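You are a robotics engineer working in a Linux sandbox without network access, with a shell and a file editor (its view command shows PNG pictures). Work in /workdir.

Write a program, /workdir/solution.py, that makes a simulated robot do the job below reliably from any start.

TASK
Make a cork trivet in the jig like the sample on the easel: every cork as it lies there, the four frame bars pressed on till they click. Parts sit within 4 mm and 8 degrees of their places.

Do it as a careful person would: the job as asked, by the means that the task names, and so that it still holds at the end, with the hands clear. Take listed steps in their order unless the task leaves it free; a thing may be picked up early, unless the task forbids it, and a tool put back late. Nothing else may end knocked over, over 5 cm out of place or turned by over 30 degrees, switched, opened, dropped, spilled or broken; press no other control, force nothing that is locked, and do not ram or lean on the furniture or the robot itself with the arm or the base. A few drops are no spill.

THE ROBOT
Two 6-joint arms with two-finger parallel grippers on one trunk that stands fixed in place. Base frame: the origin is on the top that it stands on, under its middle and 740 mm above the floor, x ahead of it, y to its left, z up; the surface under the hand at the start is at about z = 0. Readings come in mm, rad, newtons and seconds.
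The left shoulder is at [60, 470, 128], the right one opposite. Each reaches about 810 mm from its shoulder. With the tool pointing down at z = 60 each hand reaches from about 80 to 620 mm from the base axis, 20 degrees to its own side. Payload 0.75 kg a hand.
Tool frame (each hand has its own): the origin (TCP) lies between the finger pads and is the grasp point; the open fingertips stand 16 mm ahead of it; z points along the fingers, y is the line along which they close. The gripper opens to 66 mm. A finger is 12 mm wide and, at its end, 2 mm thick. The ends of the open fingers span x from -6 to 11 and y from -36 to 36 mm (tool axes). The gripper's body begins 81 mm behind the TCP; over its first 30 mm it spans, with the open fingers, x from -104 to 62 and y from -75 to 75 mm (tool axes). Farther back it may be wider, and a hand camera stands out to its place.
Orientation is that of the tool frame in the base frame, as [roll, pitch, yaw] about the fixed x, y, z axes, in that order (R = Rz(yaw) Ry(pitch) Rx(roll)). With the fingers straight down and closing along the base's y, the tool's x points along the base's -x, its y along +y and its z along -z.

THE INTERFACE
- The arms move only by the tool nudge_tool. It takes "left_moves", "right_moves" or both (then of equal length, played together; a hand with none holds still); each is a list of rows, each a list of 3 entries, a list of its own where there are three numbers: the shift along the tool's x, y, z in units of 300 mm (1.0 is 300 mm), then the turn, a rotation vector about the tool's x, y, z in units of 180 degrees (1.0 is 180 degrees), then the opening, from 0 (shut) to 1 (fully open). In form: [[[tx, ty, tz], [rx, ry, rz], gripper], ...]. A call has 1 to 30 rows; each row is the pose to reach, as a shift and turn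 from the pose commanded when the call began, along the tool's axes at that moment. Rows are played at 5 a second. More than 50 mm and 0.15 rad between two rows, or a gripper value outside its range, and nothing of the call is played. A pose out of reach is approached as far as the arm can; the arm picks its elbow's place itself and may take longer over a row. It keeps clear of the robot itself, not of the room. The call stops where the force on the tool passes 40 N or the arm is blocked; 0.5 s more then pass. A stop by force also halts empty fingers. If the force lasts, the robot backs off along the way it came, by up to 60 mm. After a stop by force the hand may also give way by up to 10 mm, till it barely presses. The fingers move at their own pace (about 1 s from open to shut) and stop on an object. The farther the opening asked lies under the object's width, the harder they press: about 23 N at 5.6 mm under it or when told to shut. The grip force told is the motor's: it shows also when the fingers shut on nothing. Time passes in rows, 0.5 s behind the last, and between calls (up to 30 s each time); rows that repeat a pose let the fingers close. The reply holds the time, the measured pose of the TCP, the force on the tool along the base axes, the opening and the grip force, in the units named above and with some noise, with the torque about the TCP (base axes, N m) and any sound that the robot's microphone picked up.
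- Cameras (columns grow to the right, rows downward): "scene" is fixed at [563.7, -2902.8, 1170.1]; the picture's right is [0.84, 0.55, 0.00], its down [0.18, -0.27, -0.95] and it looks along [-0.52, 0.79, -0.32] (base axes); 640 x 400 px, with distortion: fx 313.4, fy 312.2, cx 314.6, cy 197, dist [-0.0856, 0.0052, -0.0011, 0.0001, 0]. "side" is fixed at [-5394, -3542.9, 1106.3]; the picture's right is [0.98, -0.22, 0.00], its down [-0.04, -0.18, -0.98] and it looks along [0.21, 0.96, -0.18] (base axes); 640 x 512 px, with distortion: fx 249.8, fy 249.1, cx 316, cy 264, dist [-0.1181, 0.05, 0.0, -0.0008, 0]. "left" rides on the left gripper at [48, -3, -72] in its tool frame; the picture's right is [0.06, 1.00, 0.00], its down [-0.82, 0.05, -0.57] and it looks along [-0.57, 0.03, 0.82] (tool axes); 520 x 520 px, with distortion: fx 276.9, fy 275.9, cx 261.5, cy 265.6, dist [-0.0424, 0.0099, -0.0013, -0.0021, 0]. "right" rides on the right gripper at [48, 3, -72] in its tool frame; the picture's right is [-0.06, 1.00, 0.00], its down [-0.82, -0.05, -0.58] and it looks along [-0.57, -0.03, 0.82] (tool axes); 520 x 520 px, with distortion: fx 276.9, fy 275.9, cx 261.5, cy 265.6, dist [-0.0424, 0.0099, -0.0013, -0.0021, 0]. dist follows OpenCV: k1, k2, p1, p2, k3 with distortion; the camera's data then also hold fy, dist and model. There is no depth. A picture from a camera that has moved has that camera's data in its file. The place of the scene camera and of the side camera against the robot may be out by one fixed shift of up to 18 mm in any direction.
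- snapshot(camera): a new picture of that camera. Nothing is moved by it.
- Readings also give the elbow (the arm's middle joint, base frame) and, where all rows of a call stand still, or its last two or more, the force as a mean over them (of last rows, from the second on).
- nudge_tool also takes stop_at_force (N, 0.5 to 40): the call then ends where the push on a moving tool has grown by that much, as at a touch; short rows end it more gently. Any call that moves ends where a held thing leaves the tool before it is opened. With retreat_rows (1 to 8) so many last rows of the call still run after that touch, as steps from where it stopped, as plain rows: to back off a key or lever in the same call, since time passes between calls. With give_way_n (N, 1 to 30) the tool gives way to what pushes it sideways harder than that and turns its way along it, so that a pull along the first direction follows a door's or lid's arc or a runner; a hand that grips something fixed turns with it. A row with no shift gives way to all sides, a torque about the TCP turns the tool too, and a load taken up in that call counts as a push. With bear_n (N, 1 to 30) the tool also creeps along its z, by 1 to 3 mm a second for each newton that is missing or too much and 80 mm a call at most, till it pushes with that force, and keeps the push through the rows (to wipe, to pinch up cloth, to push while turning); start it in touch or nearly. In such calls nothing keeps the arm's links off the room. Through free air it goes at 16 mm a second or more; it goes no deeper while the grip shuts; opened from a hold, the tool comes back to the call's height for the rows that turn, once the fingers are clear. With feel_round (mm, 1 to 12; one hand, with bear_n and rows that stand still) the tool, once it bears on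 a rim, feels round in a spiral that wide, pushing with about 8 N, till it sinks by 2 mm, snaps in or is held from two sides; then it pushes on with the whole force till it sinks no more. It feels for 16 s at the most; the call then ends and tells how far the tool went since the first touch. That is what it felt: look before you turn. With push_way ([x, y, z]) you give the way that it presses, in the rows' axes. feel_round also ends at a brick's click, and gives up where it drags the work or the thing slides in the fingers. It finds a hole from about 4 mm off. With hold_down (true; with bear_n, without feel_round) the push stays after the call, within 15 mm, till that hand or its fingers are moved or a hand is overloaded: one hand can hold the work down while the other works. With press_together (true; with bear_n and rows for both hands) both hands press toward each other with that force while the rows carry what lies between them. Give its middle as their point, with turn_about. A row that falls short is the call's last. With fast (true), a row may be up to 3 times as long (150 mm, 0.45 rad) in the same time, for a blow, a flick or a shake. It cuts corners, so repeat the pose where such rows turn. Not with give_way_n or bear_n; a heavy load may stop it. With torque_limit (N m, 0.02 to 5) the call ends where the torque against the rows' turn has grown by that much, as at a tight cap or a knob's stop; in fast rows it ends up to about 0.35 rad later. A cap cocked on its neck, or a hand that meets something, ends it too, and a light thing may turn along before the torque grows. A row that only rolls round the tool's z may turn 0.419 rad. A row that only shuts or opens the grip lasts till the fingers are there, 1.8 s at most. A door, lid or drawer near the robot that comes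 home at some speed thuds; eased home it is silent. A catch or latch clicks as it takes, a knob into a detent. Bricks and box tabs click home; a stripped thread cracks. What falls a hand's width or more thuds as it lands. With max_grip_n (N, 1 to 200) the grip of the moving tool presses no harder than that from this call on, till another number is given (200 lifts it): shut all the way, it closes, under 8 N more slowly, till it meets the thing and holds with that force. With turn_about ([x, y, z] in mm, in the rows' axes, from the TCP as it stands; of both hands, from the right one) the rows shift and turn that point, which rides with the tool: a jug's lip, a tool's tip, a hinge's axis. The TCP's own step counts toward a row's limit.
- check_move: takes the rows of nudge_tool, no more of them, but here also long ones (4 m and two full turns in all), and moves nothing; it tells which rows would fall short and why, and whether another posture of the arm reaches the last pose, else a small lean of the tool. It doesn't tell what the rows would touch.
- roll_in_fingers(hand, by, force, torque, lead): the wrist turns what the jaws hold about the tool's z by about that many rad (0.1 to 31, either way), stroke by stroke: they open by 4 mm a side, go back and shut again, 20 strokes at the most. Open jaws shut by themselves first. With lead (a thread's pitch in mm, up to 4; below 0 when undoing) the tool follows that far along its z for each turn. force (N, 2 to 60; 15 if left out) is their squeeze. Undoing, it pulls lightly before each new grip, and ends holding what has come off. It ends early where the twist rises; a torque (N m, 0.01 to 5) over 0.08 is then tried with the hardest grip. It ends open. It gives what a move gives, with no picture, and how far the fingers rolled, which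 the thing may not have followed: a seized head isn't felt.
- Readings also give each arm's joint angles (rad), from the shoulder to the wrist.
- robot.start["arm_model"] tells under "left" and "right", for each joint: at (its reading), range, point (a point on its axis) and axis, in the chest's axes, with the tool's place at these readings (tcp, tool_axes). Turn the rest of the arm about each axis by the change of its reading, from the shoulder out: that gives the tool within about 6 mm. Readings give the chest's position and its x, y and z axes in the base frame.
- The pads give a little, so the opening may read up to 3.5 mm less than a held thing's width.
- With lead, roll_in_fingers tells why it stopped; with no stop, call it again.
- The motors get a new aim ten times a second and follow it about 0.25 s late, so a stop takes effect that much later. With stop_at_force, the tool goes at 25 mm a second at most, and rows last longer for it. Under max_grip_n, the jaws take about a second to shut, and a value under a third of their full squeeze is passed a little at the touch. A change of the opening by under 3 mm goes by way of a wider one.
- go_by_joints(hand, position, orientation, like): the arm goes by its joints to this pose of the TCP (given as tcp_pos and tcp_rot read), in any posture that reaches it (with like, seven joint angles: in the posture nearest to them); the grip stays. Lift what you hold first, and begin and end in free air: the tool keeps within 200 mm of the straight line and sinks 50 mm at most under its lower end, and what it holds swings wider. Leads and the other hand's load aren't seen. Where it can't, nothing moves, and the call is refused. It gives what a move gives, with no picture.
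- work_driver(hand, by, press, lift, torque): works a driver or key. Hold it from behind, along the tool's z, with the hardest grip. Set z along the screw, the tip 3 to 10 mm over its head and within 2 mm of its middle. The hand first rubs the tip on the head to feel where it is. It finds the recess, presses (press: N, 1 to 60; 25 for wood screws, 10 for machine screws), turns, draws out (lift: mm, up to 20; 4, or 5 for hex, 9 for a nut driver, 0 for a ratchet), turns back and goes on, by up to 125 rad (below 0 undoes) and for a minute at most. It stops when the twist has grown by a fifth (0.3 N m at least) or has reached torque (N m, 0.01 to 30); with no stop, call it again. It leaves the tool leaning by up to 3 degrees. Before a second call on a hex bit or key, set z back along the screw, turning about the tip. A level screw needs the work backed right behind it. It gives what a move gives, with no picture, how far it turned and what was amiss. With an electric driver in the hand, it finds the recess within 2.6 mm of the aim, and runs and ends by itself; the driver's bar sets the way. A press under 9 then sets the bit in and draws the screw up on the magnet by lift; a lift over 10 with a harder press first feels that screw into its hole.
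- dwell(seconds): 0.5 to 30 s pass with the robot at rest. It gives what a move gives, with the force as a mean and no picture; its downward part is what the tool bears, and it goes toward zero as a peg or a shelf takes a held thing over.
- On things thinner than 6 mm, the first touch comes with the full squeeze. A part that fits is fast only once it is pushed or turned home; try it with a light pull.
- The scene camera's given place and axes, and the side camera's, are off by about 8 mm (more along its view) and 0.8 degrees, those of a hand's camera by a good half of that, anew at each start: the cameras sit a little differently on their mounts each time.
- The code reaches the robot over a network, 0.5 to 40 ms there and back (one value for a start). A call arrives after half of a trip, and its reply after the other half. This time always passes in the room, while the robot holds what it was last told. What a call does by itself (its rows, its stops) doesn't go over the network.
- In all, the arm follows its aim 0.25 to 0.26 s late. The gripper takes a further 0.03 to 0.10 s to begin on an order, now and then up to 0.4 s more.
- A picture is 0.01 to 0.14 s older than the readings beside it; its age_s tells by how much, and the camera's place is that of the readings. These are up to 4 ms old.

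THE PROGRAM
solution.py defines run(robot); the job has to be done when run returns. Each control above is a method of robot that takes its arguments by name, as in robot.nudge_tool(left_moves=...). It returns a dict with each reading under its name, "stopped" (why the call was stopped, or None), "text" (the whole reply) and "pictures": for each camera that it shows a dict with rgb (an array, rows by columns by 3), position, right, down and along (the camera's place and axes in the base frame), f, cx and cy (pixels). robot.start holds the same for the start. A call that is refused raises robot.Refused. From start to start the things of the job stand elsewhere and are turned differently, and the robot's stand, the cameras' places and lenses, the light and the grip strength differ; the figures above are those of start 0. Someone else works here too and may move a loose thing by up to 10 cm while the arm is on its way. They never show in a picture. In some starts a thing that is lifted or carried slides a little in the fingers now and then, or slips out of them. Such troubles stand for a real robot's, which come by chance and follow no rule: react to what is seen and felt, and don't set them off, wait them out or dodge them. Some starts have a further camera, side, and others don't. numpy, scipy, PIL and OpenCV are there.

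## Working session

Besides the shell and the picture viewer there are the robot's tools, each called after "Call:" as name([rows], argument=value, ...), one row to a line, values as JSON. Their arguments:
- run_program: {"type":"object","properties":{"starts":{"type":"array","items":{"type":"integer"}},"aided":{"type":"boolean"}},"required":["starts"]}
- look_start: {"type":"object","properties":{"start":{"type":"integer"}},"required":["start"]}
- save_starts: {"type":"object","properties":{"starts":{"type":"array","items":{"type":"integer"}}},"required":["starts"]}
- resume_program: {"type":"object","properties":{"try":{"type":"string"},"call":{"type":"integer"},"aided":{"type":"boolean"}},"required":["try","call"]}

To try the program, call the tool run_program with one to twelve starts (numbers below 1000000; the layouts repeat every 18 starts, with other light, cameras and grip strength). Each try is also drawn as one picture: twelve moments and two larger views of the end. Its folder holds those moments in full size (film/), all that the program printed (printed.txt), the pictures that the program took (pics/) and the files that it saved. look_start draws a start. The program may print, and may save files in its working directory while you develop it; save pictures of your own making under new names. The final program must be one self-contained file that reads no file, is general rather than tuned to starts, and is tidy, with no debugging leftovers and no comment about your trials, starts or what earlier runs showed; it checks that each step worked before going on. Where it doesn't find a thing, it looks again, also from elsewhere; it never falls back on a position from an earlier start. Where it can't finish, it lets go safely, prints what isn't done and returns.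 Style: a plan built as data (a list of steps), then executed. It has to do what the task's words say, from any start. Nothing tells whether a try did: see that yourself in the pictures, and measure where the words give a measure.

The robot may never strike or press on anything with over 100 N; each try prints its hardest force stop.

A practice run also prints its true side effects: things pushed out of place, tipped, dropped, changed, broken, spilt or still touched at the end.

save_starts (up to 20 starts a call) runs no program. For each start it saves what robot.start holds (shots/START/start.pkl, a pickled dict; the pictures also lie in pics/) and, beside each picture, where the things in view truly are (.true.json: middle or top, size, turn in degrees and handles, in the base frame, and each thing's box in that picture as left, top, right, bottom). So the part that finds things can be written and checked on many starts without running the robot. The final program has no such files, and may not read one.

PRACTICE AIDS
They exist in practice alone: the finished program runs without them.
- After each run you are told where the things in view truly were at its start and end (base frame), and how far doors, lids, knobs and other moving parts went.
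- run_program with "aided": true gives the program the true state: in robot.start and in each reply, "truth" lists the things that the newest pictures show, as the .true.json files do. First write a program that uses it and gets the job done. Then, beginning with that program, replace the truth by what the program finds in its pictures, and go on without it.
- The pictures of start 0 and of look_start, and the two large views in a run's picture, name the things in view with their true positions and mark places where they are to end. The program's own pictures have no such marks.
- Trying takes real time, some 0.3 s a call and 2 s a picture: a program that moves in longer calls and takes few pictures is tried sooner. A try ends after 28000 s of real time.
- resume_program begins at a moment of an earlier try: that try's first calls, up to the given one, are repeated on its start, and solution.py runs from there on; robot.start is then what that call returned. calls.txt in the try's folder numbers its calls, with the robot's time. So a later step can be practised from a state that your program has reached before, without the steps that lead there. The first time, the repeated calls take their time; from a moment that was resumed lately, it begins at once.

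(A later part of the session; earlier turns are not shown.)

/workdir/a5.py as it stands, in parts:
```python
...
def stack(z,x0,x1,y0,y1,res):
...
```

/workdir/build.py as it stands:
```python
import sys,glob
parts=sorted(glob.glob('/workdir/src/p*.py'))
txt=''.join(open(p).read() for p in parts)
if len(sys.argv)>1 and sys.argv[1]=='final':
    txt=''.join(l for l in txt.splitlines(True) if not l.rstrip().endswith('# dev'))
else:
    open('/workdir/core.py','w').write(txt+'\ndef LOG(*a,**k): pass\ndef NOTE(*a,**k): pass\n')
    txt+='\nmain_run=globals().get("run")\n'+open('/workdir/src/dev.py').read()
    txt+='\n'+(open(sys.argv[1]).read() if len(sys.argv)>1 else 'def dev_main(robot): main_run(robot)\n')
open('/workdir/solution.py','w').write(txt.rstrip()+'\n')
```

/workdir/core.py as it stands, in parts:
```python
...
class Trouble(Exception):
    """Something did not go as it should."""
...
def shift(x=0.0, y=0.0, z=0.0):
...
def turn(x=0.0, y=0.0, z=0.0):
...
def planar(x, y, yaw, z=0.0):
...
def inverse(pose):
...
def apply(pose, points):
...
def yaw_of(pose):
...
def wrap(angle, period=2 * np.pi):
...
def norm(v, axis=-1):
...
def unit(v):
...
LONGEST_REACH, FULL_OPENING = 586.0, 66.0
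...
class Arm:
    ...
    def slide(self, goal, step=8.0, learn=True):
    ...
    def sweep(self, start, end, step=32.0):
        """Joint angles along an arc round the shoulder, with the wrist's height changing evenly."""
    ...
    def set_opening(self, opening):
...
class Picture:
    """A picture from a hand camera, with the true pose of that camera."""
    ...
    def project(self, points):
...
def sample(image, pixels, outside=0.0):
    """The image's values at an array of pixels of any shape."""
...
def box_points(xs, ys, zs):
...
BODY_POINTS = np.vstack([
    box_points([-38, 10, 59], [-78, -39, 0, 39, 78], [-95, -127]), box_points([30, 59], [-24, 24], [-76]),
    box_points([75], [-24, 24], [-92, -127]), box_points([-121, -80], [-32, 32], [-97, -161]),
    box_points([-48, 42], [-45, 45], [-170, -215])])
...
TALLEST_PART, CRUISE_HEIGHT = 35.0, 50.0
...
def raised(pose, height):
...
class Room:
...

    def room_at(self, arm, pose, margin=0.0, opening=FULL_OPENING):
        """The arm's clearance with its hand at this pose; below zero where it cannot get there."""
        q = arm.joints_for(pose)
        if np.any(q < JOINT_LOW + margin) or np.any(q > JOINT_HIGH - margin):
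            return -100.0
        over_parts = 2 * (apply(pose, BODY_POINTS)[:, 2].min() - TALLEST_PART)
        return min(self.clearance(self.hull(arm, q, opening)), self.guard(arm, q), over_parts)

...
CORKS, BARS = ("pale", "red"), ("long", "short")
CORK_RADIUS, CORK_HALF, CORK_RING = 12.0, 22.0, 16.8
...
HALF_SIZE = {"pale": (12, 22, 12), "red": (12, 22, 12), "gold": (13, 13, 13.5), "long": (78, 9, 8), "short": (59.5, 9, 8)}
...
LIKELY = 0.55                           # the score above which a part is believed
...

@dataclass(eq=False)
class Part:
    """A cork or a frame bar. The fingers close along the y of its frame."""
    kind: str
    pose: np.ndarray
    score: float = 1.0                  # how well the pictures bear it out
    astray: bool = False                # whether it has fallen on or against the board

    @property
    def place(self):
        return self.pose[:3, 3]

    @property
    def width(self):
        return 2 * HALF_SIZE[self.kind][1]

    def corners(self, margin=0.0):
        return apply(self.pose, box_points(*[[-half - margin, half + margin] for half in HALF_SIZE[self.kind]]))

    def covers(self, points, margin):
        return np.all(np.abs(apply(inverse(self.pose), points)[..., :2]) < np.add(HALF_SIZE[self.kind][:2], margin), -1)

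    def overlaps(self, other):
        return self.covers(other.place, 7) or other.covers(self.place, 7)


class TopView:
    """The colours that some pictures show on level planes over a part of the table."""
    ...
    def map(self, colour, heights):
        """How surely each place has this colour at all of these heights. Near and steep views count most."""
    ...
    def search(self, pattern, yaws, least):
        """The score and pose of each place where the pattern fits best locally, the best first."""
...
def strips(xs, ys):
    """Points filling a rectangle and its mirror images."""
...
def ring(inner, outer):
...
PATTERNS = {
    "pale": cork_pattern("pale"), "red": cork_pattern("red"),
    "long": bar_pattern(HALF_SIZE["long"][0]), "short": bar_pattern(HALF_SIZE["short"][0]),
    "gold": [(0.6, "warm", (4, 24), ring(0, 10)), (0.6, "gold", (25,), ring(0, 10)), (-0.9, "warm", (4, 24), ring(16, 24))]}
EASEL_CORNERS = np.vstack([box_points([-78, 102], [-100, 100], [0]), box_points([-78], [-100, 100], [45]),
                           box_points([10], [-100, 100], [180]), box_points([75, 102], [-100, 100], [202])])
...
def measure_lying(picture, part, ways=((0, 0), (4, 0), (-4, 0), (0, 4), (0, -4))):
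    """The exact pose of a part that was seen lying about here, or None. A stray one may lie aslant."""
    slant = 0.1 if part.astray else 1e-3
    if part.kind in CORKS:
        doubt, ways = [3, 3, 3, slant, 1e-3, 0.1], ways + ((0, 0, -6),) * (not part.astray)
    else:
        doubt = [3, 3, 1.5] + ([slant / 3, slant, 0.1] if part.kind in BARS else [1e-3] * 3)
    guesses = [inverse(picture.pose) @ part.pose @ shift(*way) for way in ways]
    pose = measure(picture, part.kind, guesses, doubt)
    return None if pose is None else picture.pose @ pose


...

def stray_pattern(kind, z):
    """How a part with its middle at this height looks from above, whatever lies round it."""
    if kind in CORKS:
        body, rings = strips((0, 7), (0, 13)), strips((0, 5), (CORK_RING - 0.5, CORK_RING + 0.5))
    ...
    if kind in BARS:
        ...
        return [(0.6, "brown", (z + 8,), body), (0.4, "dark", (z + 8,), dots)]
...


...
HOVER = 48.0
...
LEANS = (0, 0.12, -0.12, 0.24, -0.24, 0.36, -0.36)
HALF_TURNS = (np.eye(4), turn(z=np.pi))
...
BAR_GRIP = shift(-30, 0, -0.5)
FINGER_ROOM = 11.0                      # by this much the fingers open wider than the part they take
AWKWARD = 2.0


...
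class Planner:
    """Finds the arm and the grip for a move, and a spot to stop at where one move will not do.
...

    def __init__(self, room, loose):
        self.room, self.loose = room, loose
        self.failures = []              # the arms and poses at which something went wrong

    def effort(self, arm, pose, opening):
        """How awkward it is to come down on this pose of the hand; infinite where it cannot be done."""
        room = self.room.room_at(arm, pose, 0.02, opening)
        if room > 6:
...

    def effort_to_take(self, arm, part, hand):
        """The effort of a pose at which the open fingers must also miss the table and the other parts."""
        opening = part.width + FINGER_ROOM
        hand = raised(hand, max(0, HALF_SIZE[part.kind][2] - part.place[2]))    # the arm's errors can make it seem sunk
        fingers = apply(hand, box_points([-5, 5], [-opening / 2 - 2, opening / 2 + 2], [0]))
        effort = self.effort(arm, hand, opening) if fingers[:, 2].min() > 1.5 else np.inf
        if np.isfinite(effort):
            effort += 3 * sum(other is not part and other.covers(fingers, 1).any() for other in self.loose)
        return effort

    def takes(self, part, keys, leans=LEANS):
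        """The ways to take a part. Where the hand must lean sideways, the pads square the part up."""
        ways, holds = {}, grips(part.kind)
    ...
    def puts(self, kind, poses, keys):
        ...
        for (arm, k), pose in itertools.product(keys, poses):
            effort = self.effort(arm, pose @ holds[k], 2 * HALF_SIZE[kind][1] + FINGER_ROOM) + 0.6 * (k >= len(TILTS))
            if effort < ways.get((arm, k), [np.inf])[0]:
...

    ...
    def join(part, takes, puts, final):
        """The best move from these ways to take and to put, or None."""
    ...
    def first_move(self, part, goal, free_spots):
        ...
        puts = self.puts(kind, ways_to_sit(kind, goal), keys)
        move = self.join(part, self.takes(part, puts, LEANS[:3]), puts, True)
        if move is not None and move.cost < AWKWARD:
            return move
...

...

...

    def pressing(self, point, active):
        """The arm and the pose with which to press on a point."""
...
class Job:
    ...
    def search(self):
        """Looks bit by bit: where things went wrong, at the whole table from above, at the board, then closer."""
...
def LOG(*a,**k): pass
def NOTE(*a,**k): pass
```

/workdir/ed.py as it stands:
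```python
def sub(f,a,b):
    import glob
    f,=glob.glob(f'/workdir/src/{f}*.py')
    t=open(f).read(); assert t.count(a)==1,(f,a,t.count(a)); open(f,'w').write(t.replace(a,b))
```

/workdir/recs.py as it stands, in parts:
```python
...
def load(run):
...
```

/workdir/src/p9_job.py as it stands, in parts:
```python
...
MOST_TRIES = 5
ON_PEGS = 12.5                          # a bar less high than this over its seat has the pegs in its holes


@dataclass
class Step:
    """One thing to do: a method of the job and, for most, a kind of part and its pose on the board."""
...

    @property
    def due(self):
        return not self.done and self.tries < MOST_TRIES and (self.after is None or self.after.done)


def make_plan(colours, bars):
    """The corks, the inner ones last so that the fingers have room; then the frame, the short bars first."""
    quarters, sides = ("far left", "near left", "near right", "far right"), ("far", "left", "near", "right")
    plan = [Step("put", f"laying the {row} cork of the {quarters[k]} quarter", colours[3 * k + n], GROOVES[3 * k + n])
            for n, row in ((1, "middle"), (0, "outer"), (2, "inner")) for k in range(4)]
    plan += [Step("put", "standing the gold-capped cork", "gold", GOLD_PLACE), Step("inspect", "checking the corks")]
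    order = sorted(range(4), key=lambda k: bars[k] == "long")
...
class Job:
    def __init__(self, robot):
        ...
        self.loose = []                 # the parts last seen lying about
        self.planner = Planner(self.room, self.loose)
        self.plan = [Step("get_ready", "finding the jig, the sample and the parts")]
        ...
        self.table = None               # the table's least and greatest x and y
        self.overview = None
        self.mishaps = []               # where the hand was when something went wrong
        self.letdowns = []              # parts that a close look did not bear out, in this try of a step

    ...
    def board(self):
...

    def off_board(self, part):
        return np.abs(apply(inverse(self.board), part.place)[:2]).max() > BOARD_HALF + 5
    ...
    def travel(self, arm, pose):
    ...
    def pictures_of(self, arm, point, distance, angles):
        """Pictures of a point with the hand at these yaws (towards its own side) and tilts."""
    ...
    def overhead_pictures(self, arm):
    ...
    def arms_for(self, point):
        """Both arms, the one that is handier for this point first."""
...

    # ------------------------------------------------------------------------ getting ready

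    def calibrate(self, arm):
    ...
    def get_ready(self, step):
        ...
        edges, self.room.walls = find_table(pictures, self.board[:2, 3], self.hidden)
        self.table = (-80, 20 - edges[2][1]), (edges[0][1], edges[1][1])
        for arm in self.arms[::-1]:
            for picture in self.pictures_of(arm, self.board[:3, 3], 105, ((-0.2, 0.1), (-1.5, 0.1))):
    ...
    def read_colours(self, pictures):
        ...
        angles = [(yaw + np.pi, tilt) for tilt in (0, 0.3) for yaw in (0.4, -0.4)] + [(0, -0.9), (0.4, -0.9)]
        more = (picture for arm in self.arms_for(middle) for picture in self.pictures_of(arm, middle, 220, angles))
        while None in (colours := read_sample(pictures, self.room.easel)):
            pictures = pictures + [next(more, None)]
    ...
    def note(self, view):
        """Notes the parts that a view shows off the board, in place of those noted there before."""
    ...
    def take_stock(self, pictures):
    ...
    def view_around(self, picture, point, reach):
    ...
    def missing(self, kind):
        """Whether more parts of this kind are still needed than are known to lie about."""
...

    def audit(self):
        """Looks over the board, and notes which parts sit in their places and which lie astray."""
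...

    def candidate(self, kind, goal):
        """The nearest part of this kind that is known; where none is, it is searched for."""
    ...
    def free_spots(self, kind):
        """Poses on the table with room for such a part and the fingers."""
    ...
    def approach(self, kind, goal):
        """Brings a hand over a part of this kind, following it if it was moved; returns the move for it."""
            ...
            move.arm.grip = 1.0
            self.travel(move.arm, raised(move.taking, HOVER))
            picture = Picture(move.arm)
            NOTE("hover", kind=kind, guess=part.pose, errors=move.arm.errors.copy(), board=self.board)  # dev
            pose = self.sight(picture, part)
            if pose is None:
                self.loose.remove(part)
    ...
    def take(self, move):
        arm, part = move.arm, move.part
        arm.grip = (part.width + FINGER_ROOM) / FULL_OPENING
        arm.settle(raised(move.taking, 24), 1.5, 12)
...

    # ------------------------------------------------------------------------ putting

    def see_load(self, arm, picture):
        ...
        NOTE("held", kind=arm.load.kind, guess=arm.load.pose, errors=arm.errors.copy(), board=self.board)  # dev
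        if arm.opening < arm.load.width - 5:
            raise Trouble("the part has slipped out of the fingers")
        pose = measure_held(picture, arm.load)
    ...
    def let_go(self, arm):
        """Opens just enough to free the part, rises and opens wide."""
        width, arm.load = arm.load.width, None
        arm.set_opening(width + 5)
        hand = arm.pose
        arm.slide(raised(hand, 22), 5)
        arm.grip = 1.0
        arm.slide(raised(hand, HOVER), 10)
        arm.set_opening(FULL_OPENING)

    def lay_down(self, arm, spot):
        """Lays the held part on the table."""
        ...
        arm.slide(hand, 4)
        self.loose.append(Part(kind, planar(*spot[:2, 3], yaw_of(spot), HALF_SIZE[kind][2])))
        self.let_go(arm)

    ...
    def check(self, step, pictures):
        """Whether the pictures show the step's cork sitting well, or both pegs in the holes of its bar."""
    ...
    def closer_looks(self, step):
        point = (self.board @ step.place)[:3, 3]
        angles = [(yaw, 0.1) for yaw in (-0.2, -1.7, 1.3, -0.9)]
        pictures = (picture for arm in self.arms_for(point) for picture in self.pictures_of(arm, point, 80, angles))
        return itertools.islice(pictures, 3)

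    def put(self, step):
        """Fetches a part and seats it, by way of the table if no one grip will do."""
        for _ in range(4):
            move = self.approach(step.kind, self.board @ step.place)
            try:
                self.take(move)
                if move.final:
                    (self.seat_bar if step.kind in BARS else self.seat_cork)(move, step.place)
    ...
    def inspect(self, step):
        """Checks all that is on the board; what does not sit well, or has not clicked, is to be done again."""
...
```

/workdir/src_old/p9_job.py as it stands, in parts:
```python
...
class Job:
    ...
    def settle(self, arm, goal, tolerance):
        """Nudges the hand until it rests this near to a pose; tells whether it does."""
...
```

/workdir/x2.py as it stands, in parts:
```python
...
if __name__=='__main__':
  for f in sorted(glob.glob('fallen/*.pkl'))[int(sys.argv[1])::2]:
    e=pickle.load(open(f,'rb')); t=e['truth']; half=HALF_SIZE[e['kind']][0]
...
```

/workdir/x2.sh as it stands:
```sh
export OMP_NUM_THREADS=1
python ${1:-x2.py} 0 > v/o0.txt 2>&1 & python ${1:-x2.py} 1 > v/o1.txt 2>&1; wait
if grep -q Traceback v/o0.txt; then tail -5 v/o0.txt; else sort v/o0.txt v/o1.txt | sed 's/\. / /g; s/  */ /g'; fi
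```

View /workdir/v/a.png

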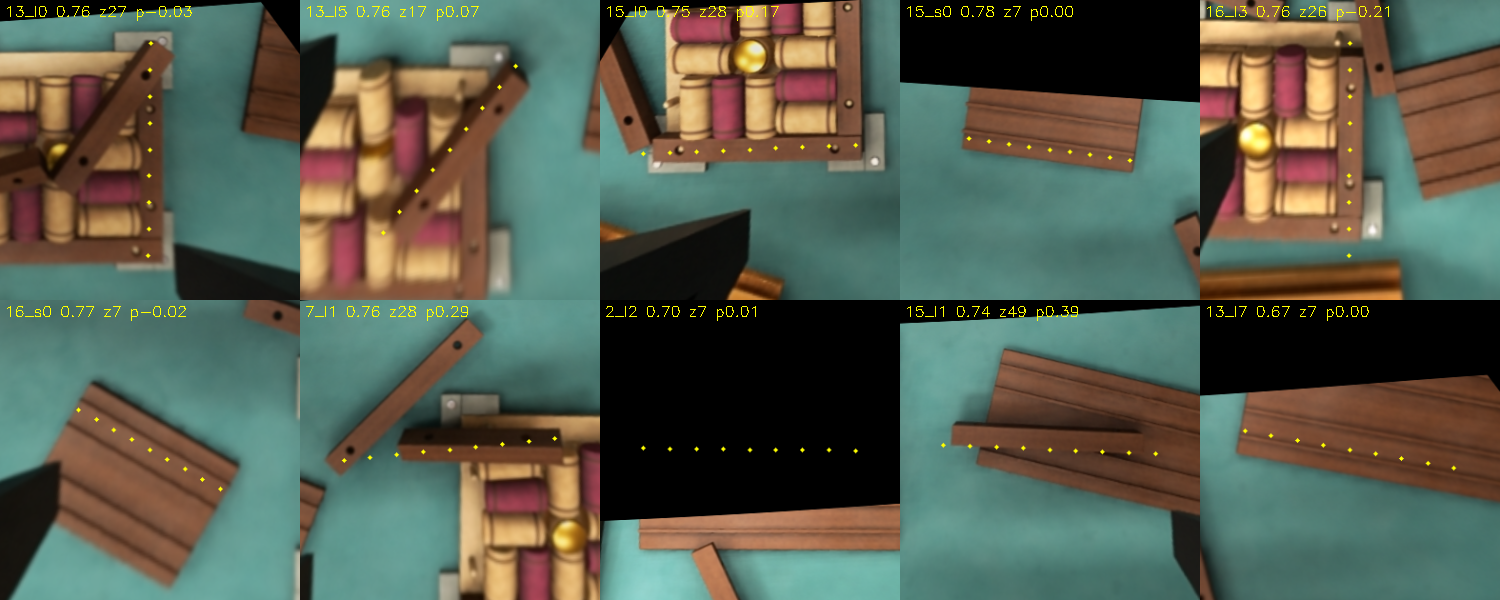

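```bash
cd /workdir && python - <<'E'
t=open('src/p7_closeups.py').read()
a=t.index('def stray_pattern')
open('src/p7_closeups.py','w').write(t[:a].rstrip()+'\n\n\n')
open('src/p7s_strays.py','w').write('''# ---------------------------------------------------------------------------- parts that have fallen

def stray_pattern(kind, z):
    """How a cork with its middle at this height looks from above, whatever lies round it."""
    if kind == "gold":
        return [(1, "gold", (z + 11,), ring(0, 10))]
    body, rings = strips((0, 7), (0, 13)), strips((0, 5), (CORK_RING - 0.5, CORK_RING + 0.5))
    return [(0.5, kind, (z + 11,), body), (0.7, "dark", (z + 11,), rings), (-0.7, "dark", (z + 11,), body)]


def find_stray_cork(view, kind, known):
    """A cork of this kind in a view, at any height, that is not among the known parts; or None."""
    yaws = [0.0] if kind == "gold" else np.radians(np.arange(0, 180, 6))
    hits = [Part(kind, raised(pose, z), score, True) for z in range(int(HALF_SIZE[kind][2]), 46, 5)
            for score, pose in view.search(stray_pattern(kind, z), yaws, 0.55)]
    for hit in sorted(hits, key=lambda hit: -hit.score)[:40]:
        if any(other.kind == kind and norm(other.place - hit.place) < 10 for other in known):
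            continue
        poses = [pose for picture in view.pictures if (pose := measure_lying(picture, hit, ((0, 0),))) is not None]
        for a, b in itertools.combinations(poses, 2):
            if norm((a - b)[:3, 3]) < 4 and all(norm(other.place - a[:3, 3]) > 10 for other in known):
                return Part(kind, a, astray=True)
    return None


def bar_layers(picture, seen):
    """For each pixel: its brightness, its hue, how brown it is and whether it may be used."""
    red, green, blue = np.moveaxis(picture.rgb + 5, -1, 0)
    g, b = green / red, blue / green
    brown = np.clip(np.min([0.82 - g, g - 0.42, 0.97 - b, b - 0.45], axis=0) / 0.07, 0, 1)
    return np.dstack([np.log(red), np.log(g ** 3 * b), brown, seen]).astype(np.float32)


def bar_likeness(layers, half, guesses):
    """How well pictures bear out bars at rows of x, y, z, yaw and pitch, however rolled.

    Each stretch of a bar must be evenly brown and stand out on both sides, and so must its ends.
    """
    def step(a, b):
        return np.minimum(np.abs(a - b)[..., :2].sum(-1) / 0.35, 1)

    middle, yaw, pitch = guesses[:, :3], guesses[:, 3], guesses[:, 4]
    axis = np.c_[np.cos(yaw) * np.cos(pitch), np.sin(yaw) * np.cos(pitch), np.sin(pitch)]
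    stations = np.r_[-half - 7, 1 - half, np.linspace(7 - half, half - 7, 7), half - 1, half + 7]
    along, across = np.meshgrid(stations / half, np.array([-14, -11, -7, -4, 4, 7, 11, 14]) / 14, indexing="ij")
    corners = list(itertools.product((-1, 1), repeat=2))
    blend = np.stack([(1 + a * along) * (1 + b * across) / 4 for a, b in corners], -1).astype(np.float32)
    total = weights = 0
    for picture, layer in layers:
        side = unit(np.cross(axis, picture.pose[:3, 3] - middle))
        pixels = picture.project(np.stack([middle + a * half * axis + b * 14 * side for a, b in corners], 1))
        patch = sample(layer, blend @ pixels[:, None].astype(np.float32))
        body, spine = patch[:, 2:-2], patch[:, :, 3:5]
        sides = np.minimum(*(step(flank[:, :, :2], flank[:, :, 2:4]).mean(-1) for flank in (body, body[:, :, ::-1])))
        uneven = step(spine[:, 2:-2], spine[:, np.r_[3:9, 7]]).mean(-1)
        ends = step(spine[:, [0, -1]], spine[:, [2, -3]]).mean(-1) * spine[..., 2][:, [1, -2]].mean(-1)
        seen = np.c_[body[..., 3].min(-1), spine[..., 3][:, [0, -1]].min(-1)]
        total = total + seen * np.c_[body[:, :, 2:6, 2].mean(-1) * (0.3 + 0.7 * sides) - 0.25 * uneven, ends]
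        weights = weights + seen
    marks = (total + 0.5 * np.maximum(2 - weights, 0)) / np.maximum(weights, 2)
    return 0.6 * marks.mean(1) + 0.4 * marks.min(1)


def find_stray_bar(view, kind, known):
    """A bar of this kind in a view, lying in any way, that is not among the known parts; or None."""
    half, dice = HALF_SIZE[kind][0], np.random.default_rng(len(known))
    layers = [(picture, bar_layers(picture, seen)) for picture, seen in zip(view.pictures, view.seen)]

    def scores(rows):
        rows[:, 2] = np.maximum(rows[:, 2], 7)
        rows[:, 4] = np.clip(rows[:, 4], (6 - rows[:, 2]) / half, (rows[:, 2] - 6) / half)
        taken = sum(other.covers(rows[:, :3], 3) & (np.abs(wrap(rows[:, 3] - yaw_of(other.pose), np.pi)) < 0.15)
                    & (rows[:, 2] < other.place[2] + 10) for other in known if other.kind in BARS)
        return np.concatenate([bar_likeness(layers, half, some) for some in np.array_split(rows, 25)]) - taken

    guesses = dice.uniform([*view.places[0, 0, :2], 8, 0, -0.5], [*view.places[-1, -1, :2], 44, np.pi, 0.5], (80000, 5))
    marks = scores(guesses)
    for count, spread in ((600, 1), (300, 0.8), (150, 0.6), (70, 0.45), (30, 0.3), (15, 0.2), (10, 0.15), (10, 0.1)):
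        best = np.repeat(guesses[np.argsort(-marks)[:count], None], 20, axis=1)
        along, across, up, yaw, pitch = (dice.normal(size=(5, count, 20)) * spread * (np.arange(20) > 0)
                                         * np.array([16, 4, 6, 0.07, 0.12])[:, None, None])
        way = (along + 1j * across) * np.exp(1j * best[..., 3])
        tries = best + np.stack([way.real, way.imag, up + along * best[..., 4], yaw, pitch], -1)
        marks = scores(tries.reshape(-1, 5)).reshape(count, 20)
        guesses, marks = tries[np.arange(count), marks.argmax(1)], marks.max(1)
    x, y, z, yaw, pitch = guesses[marks.argmax()]
    LOG("  stray bar", kind, marks.max(), guesses[marks.argmax()])  # dev
    return Part(kind, planar(x, y, yaw, z) @ turn(y=-pitch), marks.max(), True) if marks.max() > 0.74 else None


''')
E
ls src/p*.py; python build.py; cat > x4.py <<'E'
from off2 import *
from core import *
import core,glob,sys,time
last=[]
core.LOG=lambda *a: last.append(a)
for f in sorted(glob.glob('fallen/*.pkl'))[int(sys.argv[1])::2]:
    e=pickle.load(open(f,'rb')); t=e['truth']; known=[Part(k,q) for k,q in e['known']]; hid=apply(e['easel'],EASEL_CORNERS)
    if t:
        T=[u for u in e['pics'][-1].truth if u['name']==t['name'] and norm(np.subtract(u['centre'],t['centre']))<30]; t=T[0] if T else t
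    v=TopView(e['pics'],e['point'][:2]-150,e['point'][:2]+150,2,hid); t0=time.time(); find_stray_bar(v,e['kind'],known); dt=time.time()-t0; sc,g=last[-1][2:]
    find_stray_bar(v,e['kind'],known+[Part(e['kind'],planar(*g[:2],g[3],60))]); sc2=last[-1][2]
    s=''
    if t: d=apply(turn(z=-e['yaw']),g[:3]-t['centre']); s=f"z{t['centre'][2]:.0f} t{t['tilt']} {d.round().astype(int)} {wrap(g[3]-e['yaw'],np.pi):.2f}"
    print(f[7:-4],f'{sc:.2f}',s,f'|{sc2:.2f}',flush=True)
print('time',dt)
E
bash x2.sh x4.py | paste - - 
```

```text
src/p1_geometry.py
src/p2_arm.py
src/p3_pictures.py
src/p4_board.py
src/p5_room.py
src/p6_search.py
src/p7_closeups.py
src/p7s_strays.py
src/p8_plans.py
src/p9_job.py
13_l0 0.84 z29 t34 [ 3 4 -6] -0.01 |0.62	13_l1 0.94 z13 t171 [ 0 4 -4] 0.00 |0.61
13_l2 0.85 z8 t180 [ 4 0 -1] 0.00 |0.60	13_l3 0.88 z38 t159 [ 0 1 -2] -0.01 |0.61
13_l4 0.80 z36 t28 [ 1 2 -2] 0.03 |0.65	13_l5 0.54 z8 t0 [-17 188 41] 1.11 |0.83
13_l6 0.81 z40 t2 [3 2 5] 0.03 |0.61	13_l7 0.79 z8 t180 [-2 -6 5] -0.01 |0.65
13_s0 0.86 z41 t5 [ 1 -6 2] 0.00 |0.68	15_l0 0.95 z8 t180 [-14 3 2] -0.00 |0.66
15_l1 0.87 z17 t96 [ -3 -13 2] 0.01 |0.65	15_s0 0.72 z12 t7 [153 69 -5] 1.02 |0.62
16_l0 0.88 z27 t15 [-4 1 3] -0.02 |0.58	16_l1 0.83 z38 t25 [-4 1 0] -0.01 |0.64
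16_l2 0.88 z34 t91 [1 0 1] -0.02 |0.64	16_l3 0.80 z14 t176 [ 1 0 -1] 0.01 |0.62
16_l4 0.90 z13 t176 [0 0 2] -0.01 |0.73	16_l5 0.85 z24 t168 [-1 0 6] -0.01 |0.62
16_l6 0.83 z31 t153 [-4 2 5] 0.02 |0.61	16_l7 0.63 z9 t90 [ 77 -186 -1] -0.23 |0.64
16_s0 0.69 z8 t0 [ -95 -129 -1] -0.23 |0.90	2_l0 0.87 z31 t145 [-1 0 0] -0.05 |0.63
2_l1 0.91 z26 t100 [-3 1 -2] 0.00 |0.62	2_l2 0.82 z12 t89 [-2 1 5] 0.00 |0.67
2_l3 0.90 z14 t81 [2 0 3] -0.00 |0.62	2_l4 0.56 z9 t90 [ 1 -4 0] -0.07 |0.56
2_s0 0.87 |0.64	6_l0 0.74 z39 t2 [-4 -4 12] 0.01 |0.52
6_l1 0.57 z8 t0 [158 85 6] 1.12 |0.56	6_l2 0.95 z11 t155 [-1 4 -2] 0.01 |0.57
6_l3 0.57 z8 t180 [ 92 175 2] 1.15 |0.56	6_l4 0.78 z33 t156 [ -5 -1 -10] -0.00 |0.61
6_l5 0.88 z33 t164 [-5 3 -3] 0.01 |0.66	6_l6 0.92 z12 t92 [-3 -4 4] 0.01 |0.65
6_l7 0.54 z8 t180 [199 96 -1] 0.81 |0.54	6_s0 0.60 |0.92
7_l0 0.57 z8 t180 [-54 164 18] 1.36 |0.89	7_l1 0.80 |0.57
7_s0 0.89 z29 t65 [-2 -2 -3] -0.36 |0.70	time 3.1888487339019775
time 3.3702499866485596	
```

```bash
cd /workdir && grep -h "plan " runs/023*/log.txt | cut -c1-100; python - <<'E'
from ed import sub
sub('p7s','''    marks = (total + 0.5 * np.maximum(2 - weights, 0)) / np.maximum(weights, 2)
    return 0.6 * marks.mean(1) + 0.4 * marks.min(1)
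''','''    return (total + 0.4 * np.maximum(2 - weights, 0)) / np.maximum(weights, 2)
''')
t=open('src/p7s_strays.py').read()
a=t.index('    def scores(rows):')
t=t[:a]+'''    def scores(rows, strictness):
        rows[:, 2] = np.maximum(rows[:, 2], 8)
        rows[:, 4] = np.clip(rows[:, 4], (7 - rows[:, 2]) / half, (rows[:, 2] - 7) / half)
        taken = sum(other.covers(rows[:, :3], 3) & (np.abs(wrap(rows[:, 3] - yaw_of(other.pose), np.pi)) < 0.15)
                    & (rows[:, 2] < other.place[2] + 10) for other in known if other.kind in BARS)
        marks = np.vstack([bar_likeness(layers, half, some) for some in np.array_split(rows, len(rows) // 2000 + 1)])
        return (1 - strictness) * marks.mean(1) + strictness * marks.min(1) - taken

    def scatter(rows, spread, count):
        rows = np.repeat(rows[:, None], count, axis=1)
        along, across, up, yaw, pitch = np.moveaxis(dice.normal(size=rows.shape) * [16, 4, 6, 0.07, 0.12], -1, 0)
        way = (along + 1j * across) * np.exp(1j * rows[..., 3])
        rows[:, 1:] += spread * np.stack([way.real, way.imag, up + along * rows[..., 4], yaw, pitch], -1)[:, 1:]
        return rows

    guesses = dice.uniform([*view.places[0, 0, :2], -4, 0, -0.5], [*view.places[-1, -1, :2], 44, np.pi, 0.5], (100000, 5))
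    marks = scores(guesses, 0)
    for count, spread in ((1000, 1), (500, 0.8), (250, 0.6), (120, 0.45), (60, 0.3), (30, 0.2), (20, 0.15)):
        tries = scatter(guesses[np.argsort(-marks)[:count]], spread, 20)
        marks = scores(tries.reshape(-1, 5), 0.4 * (spread < 0.5)).reshape(count, 20)
        guesses, marks = tries[np.arange(count), marks.argmax(1)], marks.max(1)
    cloud = scatter(guesses[[marks.argmax()]], 0.5, 4000)[0]
    weights = np.exp(40 * scores(cloud, 0))
    x, y, z, yaw, pitch = weights @ cloud / weights.sum()
    LOG("  stray bar", kind, marks.max(), np.array([x, y, z, yaw, pitch]))  # dev
    return Part(kind, planar(x, y, yaw, z) @ turn(y=-pitch), marks.max(), True) if marks.max() > 0.74 else None


'''
open('src/p7s_strays.py','w').write(t)
E
python build.py; bash x2.sh x4.py | paste - - 
```

```text
[43 71s] plan rrrrppppppppgssllllss [321.95  53.6 ] [546.  10.]
[43 71s] plan rrrrppppppppgssllllss [311.15  51.48] [532. -44.]
[45 84s]   replan False inf
[466 631s]   replan False inf
[43 71s] plan rrrrppppppppgssllllss [319.46  99.24] [508. 116.]
[43 72s] plan rrrrppppppppgssllllss [269.9   49.88] [480.  76.]
[43 73s] plan rrrrppppppppgssllllss [316.26  51.16] [546.  52.]
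[43 68s] plan rrrrppppppppgssllllss [319.89  97.69] [522. 116.]
13_l0 0.83 z29 t34 [0 5 0] -0.01 |0.65	13_l1 0.95 z13 t171 [ 0 3 -3] 0.00 |0.64
13_l2 0.86 z8 t180 [ 3 -1 1] 0.01 |0.61	13_l3 0.88 z38 t159 [-1 1 -2] -0.01 |0.69
13_l4 0.77 z36 t28 [4 3 1] 0.01 |0.63	13_l5 0.88 z8 t0 [-4 -1 1] 0.01 |0.67
13_l6 0.82 z40 t2 [3 2 2] 0.01 |0.64	13_l7 0.76 z8 t180 [ 1 -4 1] 0.00 |0.63
13_s0 0.86 z41 t5 [ 2 -5 1] -0.02 |0.69	15_l0 0.94 z8 t180 [-12 3 2] -0.00 |0.65
15_l1 0.87 z17 t96 [ -4 -13 0] 0.02 |0.64	15_s0 0.90 z12 t7 [ 5 -4 0] 0.02 |0.72
16_l0 0.88 z27 t15 [-5 1 2] -0.02 |0.60	16_l1 0.83 z38 t25 [-2 1 0] -0.00 |0.62
16_l2 0.86 z34 t91 [2 0 0] -0.02 |0.59	16_l3 0.89 z14 t176 [0 1 1] -0.01 |0.63
16_l4 0.90 z13 t176 [-1 0 1] -0.01 |0.70	16_l5 0.85 z24 t168 [0 0 2] -0.01 |0.60
16_l6 0.82 z31 t153 [-2 2 3] -0.01 |0.55	16_l7 0.89 z9 t90 [0 0 0] -0.01 |0.65
16_s0 0.91 z8 t0 [1 1 0] -0.01 |0.69	2_l0 0.87 z31 t145 [-2 0 -1] -0.04 |0.63
2_l1 0.91 z26 t100 [-1 1 1] -0.00 |0.62	2_l2 0.83 z12 t89 [-3 0 3] -0.00 |0.69
2_l3 0.90 z14 t81 [2 0 2] -0.00 |0.59	2_l4 0.65 z9 t90 [-16 52 19] 0.24 |0.55
2_s0 0.87 |0.75	6_l0 0.83 z39 t2 [-2 -4 4] 0.00 |0.69
6_l1 0.85 z8 t0 [-3 1 1] 0.02 |0.57	6_l2 0.94 z11 t155 [ 1 4 -2] 0.01 |0.53
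6_l3 0.91 z8 t180 [-2 1 1] 0.01 |0.50	6_l4 0.90 z33 t156 [-1 -3 -1] -0.00 |0.54
6_l5 0.88 z33 t164 [-6 3 -2] -0.00 |0.64	6_l6 0.92 z12 t92 [-4 -5 3] 0.01 |0.60
6_l7 0.88 z8 t180 [-4 2 0] 0.01 |0.45	6_s0 0.92 |0.54
7_l0 0.87 z8 t180 [-3 2 1] -0.02 |0.64	7_l1 0.94 |0.61
7_s0 0.88 z29 t65 [-1 -2 -6] -0.35 |0.68	time 4.401387453079224
time 4.596919298171997	
```

```bash
cd /workdir && python - <<'E'
from ed import sub
sub('p7s','''        seen = np.c_[body[..., 3].min(-1), spine[..., 3][:, [0, -1]].min(-1)]
''','''        seen = spine[..., 3].min(-1)[:, np.r_[2:9, 0, 10]]
''')
sub('p7s','''    """How well pictures bear out bars at rows of x, y, z, yaw and pitch, however rolled.

    Each stretch of a bar must be evenly brown and stand out on both sides, and so must its ends.
''','''    """How well pictures bear out bars at rows of x, y, z, yaw and pitch, however rolled.

    Seven stretches of each are marked for being evenly brown and standing out on both sides,
    and its two ends for standing out.
''')
sub('p7s','''    """A bar of this kind in a view, lying in any way, that is not among the known parts; or None."""
''','''    """A bar of this kind in a view, lying in any way, that is not among the known parts; or None.

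    Random guesses are marked, and the best are varied by less and less.
    """
''')
# parts
sub('p6','''    astray: bool = False                # whether it has fallen on or against the board
''','''    astray: bool = False                # whether it has fallen and may lie aslant or on other things
''')
sub('p6','''    def corners(self, margin=0.0):''','''    @property
    def rough(self):
        """Whether it is a fallen bar, of which only the axis is known."""
        return self.astray and self.kind in BARS

    @property
    def opening(self):
        """How wide the fingers open to take it."""
        return self.width + (17 if self.rough else 11)

    def corners(self, margin=0.0):''')
sub('p7_','''    slant = 0.1 if part.astray else 1e-3
    if part.kind in CORKS:
        doubt, ways = [3, 3, 3, slant, 1e-3, 0.1], ways + ((0, 0, -6),) * (not part.astray)
    else:
        doubt = [3, 3, 1.5] + ([slant / 3, slant, 0.1] if part.kind in BARS else [1e-3] * 3)
''','''    if part.kind in CORKS:
        doubt, ways = [3, 3, 3, 0.1 if part.astray else 1e-3, 1e-3, 0.1], ways + ((0, 0, -6),) * (not part.astray)
    else:
        doubt = [3, 3, 1.5, 1e-3, 1e-3, 0.1 if part.kind in BARS else 1e-3]
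''')
sub('p7_','A stray one may lie aslant.','A stray cork may lie aslant.')
# room
sub('p5','''    def room_at(self, arm, pose, margin=0.0, opening=FULL_OPENING):
        """The arm's clearance with its hand at this pose; below zero where it cannot get there."""''','''    def room_at(self, arm, pose, margin=0.0, opening=FULL_OPENING, floor=TALLEST_PART):
        """The arm's clearance with its hand at this pose; below zero where it cannot get there."""''')
sub('p5',"[:, 2].min() - TALLEST_PART)","[:, 2].min() - floor)")
# planner
sub('p8','''FINGER_ROOM = 11.0                      # by this much the fingers open wider than the part they take
AWKWARD = 2.0
''','''TIPPING = 0.83                          # leant this far, a bar that lay on its side falls flat
AWKWARD = 2.0
''')
sub('p8','''    def __init__(self, room, loose):
        self.room, self.loose = room, loose
''','''    def __init__(self, room, things):
        self.room, self.things = room, things
''')
sub('p8','''    def effort(self, arm, pose, opening):
        """How awkward it is to come down on this pose of the hand; infinite where it cannot be done."""
        room = self.room.room_at(arm, pose, 0.02, opening)''','''    def effort(self, arm, pose, opening, floor=TALLEST_PART):
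        """How awkward it is to come down on this pose of the hand; infinite where it cannot be done."""
        room = self.room.room_at(arm, pose, 0.02, opening, floor)''')
sub('p8','''        opening = part.width + FINGER_ROOM
        hand = raised(hand, max(0, HALF_SIZE[part.kind][2] - part.place[2]))    # the arm's errors can make it seem sunk
        fingers = apply(hand, box_points([-5, 5], [-opening / 2 - 2, opening / 2 + 2], [0]))
        effort = self.effort(arm, hand, opening) if fingers[:, 2].min() > 1.5 else np.inf
        if np.isfinite(effort):
            effort += 3 * sum(other is not part and other.covers(fingers, 1).any() for other in self.loose)
        return effort
''','''        hand = raised(hand, max(0, HALF_SIZE[part.kind][2] - part.place[2]))    # the arm's errors can make it seem sunk
        fingers = apply(hand, box_points([-5, 5], [-part.opening / 2 - 2, part.opening / 2 + 2], [0]))
        effort = self.effort(arm, hand, part.opening) if fingers[:, 2].min() > 1.5 else np.inf
        if np.isfinite(effort):
            depths = [(other.place[2] + HALF_SIZE[other.kind][2] - fingers[:, 2]) * other.covers(fingers, 1)
                      for other in self.things() if other is not part and norm(other.place - hand[:3, 3]) < 110]
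            effort += 0.4 * np.max(depths, initial=0)
        return effort
''')
sub('p8',"2 * HALF_SIZE[kind][1] + FINGER_ROOM) + 0.6","Part(kind, pose).opening) + 0.6")
sub('p8','''        move = self.join(part, self.takes(part, puts, LEANS[:3]), puts, True)
        if move is not None''','''        move = None if part.rough else self.join(part, self.takes(part, puts, LEANS[:3]), puts, True)
        if move is not None''')
sub('p8','''    def pressing(self''','''    def tipping_spot(self, arm, spots):
        """The nearest pose at these spots in which the arm can stand its bar on an edge, or None."""
        for spot in sorted(spots, key=lambda spot: norm((spot - arm.pose)[:2, 3]))[:600]:
            for half, lean in itertools.product(HALF_TURNS, (TIPPING, -TIPPING)):
                pose = raised(spot, 3) @ half @ turn(x=lean)
                hand = pose @ inverse(arm.load.pose)
                body = apply(hand, BODY_POINTS)
                if self.effort(arm, hand, arm.load.opening, 8) < AWKWARD + 1.5 and not any(
                        other.covers(body[body[:, 2] < TALLEST_PART + 5], 30).any() for other in self.things()):
                    return pose
        return None

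    def pressing(self''')
# job
sub('p9','''ON_PEGS = 12.5                          # a bar less high than this over its seat has the pegs in its holes
''','''ON_PEGS = 12.5                          # a bar less high than this over its seat has the pegs in its holes
ON_ITS_SIDE = 15.7                      # a bar that feels narrower than this is held by its top and bottom
''')
sub('p9',"Planner(self.room, self.loose)","Planner(self.room, self.things)")
sub('p9','''        self.overview = None
''','''        self.overview = None
        self.sweep = []                 # places that a search may still look at
''')
sub('p9','''    def off_board(self, part):''','''    def things(self):
        """All parts whose places are known."""
        return self.loose + [Part(step.kind, self.board @ step.place) for step in self.seated]

    def off_board(self, part):''')
sub('p9','''        self.table = (-80, 20 - edges[2][1]), (edges[0][1], edges[1][1])
''','''        far, left, right = edges[0][1], edges[1][1], -edges[2][1]
        self.table = (-80, right + 20), (far, left)
        self.sweep = 2 * [np.array([x, y, 0]) for y in np.linspace(right + 150, left - 130, 5) for x in (far - 130, far / 2 - 40, 70)]
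''')
t=open('src/p9_job.py').read()
a=t.index('    def audit(self):'); b=t.index('    def candidate(self')
t=t[:a]+'''    def note_strays(self, pictures, point, kinds):
        """Notes fallen parts round a point, of those kinds that are missing."""
        view = TopView(pictures, point[:2] - 160, point[:2] + 160, 2.0, self.hidden)
        for kind in filter(self.missing, kinds):
            known = [part for part in self.things() if part.score > LIKELY]
            NOTE("strays", kind=kind, q=[p.q for p in pictures], errors=[a.errors.copy() for a in self.arms], point=point, known=[(p.kind, p.pose) for p in known])  # dev
            stray = (find_stray_bar if kind in BARS else find_stray_cork)(view, kind, known)
            if stray is not None:
                self.loose[:] = [part for part in self.loose if part.score > LIKELY or not part.overlaps(stray)] + [stray]
                LOG("  stray", kind, stray.place)  # dev

    def audit(self):
        """Looks over the board, and notes which parts sit in their places and which corks lie astray."""
        middle = self.board[:3, 3]
        angles = ((-0.2, 0.1), (-1.7, 0.1), (1.3, 0.1), (-0.9, 0.1), (0.6, 0.1))
        pictures = list(self.looks_at(middle, 130, angles, 3))
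        steps = [step for step in self.plan if step.action == "put" and not (step.kind in BARS and self.all_clicked)]
        unseen = [step for step in steps if not self.check(step, pictures)]
        for step in steps:
            step.done |= step not in unseen
        self.loose[:] = [part for part in self.loose if part.rough or not part.astray]
        self.note_strays(pictures, middle, CORKS + ("gold",))
        doubtful = [step for step in unseen if step.done]
        if doubtful and not any(part.astray for part in self.loose):      # a stray part may hide others
            for step in doubtful:
                step.done = self.check(step, self.closer_looks(step))
            self.note_strays(pictures, middle, CORKS + ("gold",))
        LOG("  audit", len(self.seated), len(doubtful))  # dev

    def look_at(self, point):
        """Looks at a place from up to four sides, for as long as a part is missing."""
        angles = [(yaw, tilt) for tilt in (-0.15, -0.5) for yaw in (-1.6, 0, 1.6, np.pi)]
        pictures = []
        for picture in self.looks_at(point * [1, 1, 0], 220, angles, 4):
            pictures.append(picture)
            self.note(self.view_around(picture, point, 220))
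            if not any(map(self.missing, PATTERNS)):
                return
        self.note_strays(pictures, point, BARS)

    def search(self):
        """Looks bit by bit: where things went wrong, at the whole table from above, at the board, then closer."""
        for point in self.mishaps[::-1][:2]:
            yield self.look_at(point)
        yield self.take_stock([picture for arm in self.arms for picture in self.overhead_pictures(arm)])
        yield self.look_at(self.board[:3, 3])
        yield self.audit()
        while self.sweep:
            yield self.look_at(self.sweep.pop())

'''+t[b:]
open('src/p9_job.py','w').write(t)
sub('p9','''@dataclass
class Step:''','''@dataclass(eq=False)
class Step:''')
sub('p9','''    # ------------------------------------------------------------------------ getting ready
''','''    def looks_at(self, point, distance, angles, count):
        """At most this many pictures of a point, by whichever arm can take them."""
        pictures = (picture for arm in self.arms_for(point) for picture in self.pictures_of(arm, point, distance, angles))
        return itertools.islice(pictures, count)

    # ------------------------------------------------------------------------ getting ready
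''')
sub('p9','''        more = (picture for arm in self.arms_for(middle) for picture in self.pictures_of(arm, middle, 220, angles))
''','''        more = self.looks_at(middle, 220, angles, 12)
''')
sub('p9','''        point = (self.board @ step.place)[:3, 3]
        angles = [(yaw, 0.1) for yaw in (-0.2, -1.7, 1.3, -0.9)]
        pictures = (picture for arm in self.arms_for(point) for picture in self.pictures_of(arm, point, 80, angles))
        return itertools.islice(pictures, 3)
''','''        return self.looks_at((self.board @ step.place)[:3, 3], 80, [(yaw, 0.1) for yaw in (-0.2, -1.7, 1.3, -0.9)], 3)
''')
sub('p9','''            self.travel(move.arm, raised(move.taking, HOVER))
            picture = Picture(move.arm)
''','''            self.travel(move.arm, raised(move.taking, HOVER))
            if part.rough:
                return move
            picture = Picture(move.arm)
''')
sub('p9',"arm.grip = (part.width + FINGER_ROOM) / FULL_OPENING","arm.grip = part.opening / FULL_OPENING")
sub('p9','''    # ------------------------------------------------------------------------ putting
''','''    def retrieve(self, move):
        """Takes up a fallen bar, feels which way up it is, and lays it on the table: flat, if the hand can tip it."""
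        arm, part = move.arm, move.part
        self.loose.remove(part)
        arm.set_opening(part.opening)
        arm.settle(raised(move.taking, 24), 1.5, 12)
        arm.slide(raised(move.taking, -1.5), 5, learn=False)
        arm.set_opening(0)
        LOG("  grabbed", arm.opening, (arm.pose - move.taking)[:3, 3])  # dev
        if not 12 < arm.opening < 26:
            raise Trouble("the fingers have not closed on the fallen bar")
        arm.load = Part(part.kind, shift(z=(arm.pose - move.taking)[2, 3]) @ move.held)
        arm.slide(raised(move.taking, HOVER), 10)
        on_side = arm.opening < ON_ITS_SIDE
        tipped = self.planner.tipping_spot(arm, self.free_spots(part.kind)) if on_side else None
        LOG("  tipping", on_side, tipped is not None and tipped[:3, 3])  # dev
        self.lay_down(arm, move.goal if tipped is None else tipped, on_side and tipped is None)

    # ------------------------------------------------------------------------ putting
''')
sub('p9','''        """Opens just enough to free the part, rises and opens wide."""
        width, arm.load = arm.load.width, None
        arm.set_opening(width + 5)
        hand = arm.pose
        arm.slide(raised(hand, 22), 5)
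        arm.grip = 1.0
        arm.slide(raised(hand, HOVER), 10)
''','''        """Opens just enough to free the part, draws the fingers up past it and opens wide."""
        width, arm.load = arm.load.width, None
        arm.set_opening(width + 5)
        across = arm.pose[:3, 1]
        clear = shift(*22 * unit([0, 0, 1] - across[2] * across)) @ arm.pose
        arm.slide(clear, 5)
        arm.grip = 1.0
        arm.slide(raised(clear, HOVER - 22), 10)
''')
sub('p9','''    def lay_down(self, arm, spot):''','''    def lay_down(self, arm, spot, on_side=False):''')
sub('p9',"HALF_SIZE[kind][2])))\n        self.let_go(arm)","HALF_SIZE[kind][2]), astray=on_side))\n        self.let_go(arm)")
sub('p9','''        for _ in range(4):
            move = self.approach(step.kind, self.board @ step.place)
            try:
                self.take(move)
''','''        for _ in range(6):
            move = self.approach(step.kind, self.board @ step.place)
            try:
                if move.part.rough:
                    self.retrieve(move)
                    if norm(move.part.place - self.board[:3, 3]) < 170:
                        self.inspect(step)
                    continue
                self.take(move)
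''')
sub('p9',"        if arm.opening < arm.load.width - 5:\n            raise","        if arm.opening < arm.load.width - 6:\n            raise")
sub('p9',"arm.opening < arm.load.width - 5:\n            arm.load = None","arm.opening < arm.load.width - 6:\n            arm.load = None")
E
python build.py && bash x2.sh x4.py | awk '{printf "%s %s %s; ", $1,$2,$NF}'; cat t7.py | head -40
```

```text
13_l0 0.84 |0.65; 13_l1 0.94 |0.62; 13_l2 0.88 |0.59; 13_l3 0.89 |0.70; 13_l4 0.80 |0.64; 13_l5 0.86 |0.58; 13_l6 0.82 |0.66; 13_l7 0.75 |0.64; 13_s0 0.84 |0.70; 15_l0 0.94 |0.65; 15_l1 0.87 |0.65; 15_s0 0.89 |0.70; 16_l0 0.89 |0.61; 16_l1 0.83 |0.62; 16_l2 0.88 |0.55; 16_l3 0.88 |0.60; 16_l4 0.91 |0.73; 16_l5 0.86 |0.67; 16_l6 0.83 |0.55; 16_l7 0.90 |0.72; 16_s0 0.91 |0.69; 2_l0 0.88 |0.64; 2_l1 0.93 |0.62; 2_l2 0.83 |0.66; 2_l3 0.90 |0.66; 2_l4 0.70 |0.59; 2_s0 0.87 |0.73; 6_l0 0.82 |0.68; 6_l1 0.85 |0.61; 6_l2 0.94 |0.52; 6_l3 0.91 |0.66; 6_l4 0.89 |0.67; 6_l5 0.87 |0.69; 6_l6 0.92 |0.67; 6_l7 0.87 |0.47; 6_s0 0.91 |0.54; 7_l0 0.90 |0.62; 7_l1 0.94 |0.63; 7_s0 0.88 |0.71; time 3.424142360687256 3.424142360687256; time 3.458239793777466 3.458239793777466; # offline test of planner and routes with ideal arms
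import pickle, sys, time, numpy as np, core
from core import *
np.set_printoptions(precision=2,suppress=True,linewidth=200)
S=pickle.load(open('scenes.pkl','rb'))
class Fake:
    Refused=Exception
class IArm(Arm):
    qq=None
    @property
    def q(self): return Arm.q.fget(self) if self.qq is None else self.qq
def scene(k):
    s=S[k]; rb=Fake(); rb.start=s['start']
    arms=[IArm(rb,h) for h in ('left','right')]
    for a,e in zip(arms,s['errors']): a.errors=e
    room=Room(arms); room.easel=s['easel']; room.walls=s['walls']
    parts=[Part(kind,pose) for sc,kind,pose in s['parts'] if sc>0.55]
    return s,arms,room,parts
def spots(s,loose):
    def f(kind):
        dist=cv2.distanceTransform((s['table']>0.6).astype(np.uint8),cv2.DIST_L2,3)*3
        x,y,z=HALF_SIZE[kind]; outline=box_points(np.linspace(-x,x,5),[-y,y],[0])
        sp=[planar(*p,z) for p in box_points(range(60,520,24),range(-400,401,24),np.arange(6)*np.pi/6)]
        cells=(np.array([apply(p,outline) for p in sp])-s['places'][0,0])[...,1::-1]/3
        return [p for p,g in zip(sp,sample(dist,cells).min(1)) if g>24]
    return f
def go(room,a,pose):
    path=room.route(a,pose); c=room.path_clearance(a,path); a.qq=path[-1]
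    return c,len(path),max(a.pose_at(q)[2,3] for q in path)
if __name__=='__main__':
  for k in (map(int,sys.argv[1:]) if sys.argv[1:] else S):
    s,arms,room,parts=scene(k); pl=Planner(room,parts); out=''; t0=time.time(); worst=99; top=0
    for a in arms: a.qq=a.joints_for(hand_pose((330,a.outward*400,280)))
    steps=[('red' if r==1 else 'pale',GROOVES[3*q+r]) for r in (1,0,2) for q in range(4)]+[('gold',GOLD_PLACE)]+[(BARS[q%2],BAR_PLACES[q]) for q in (1,3,0,2)]
    active=None
    for kind,g in steps:
        goal=s['board']@g
        for n in range(3):
            part=min((p for p in parts if p.kind==kind),key=lambda p:norm(p.place-goal[:3,3]))
            m=pl.first_move(part,goal,spots(s,parts))
```

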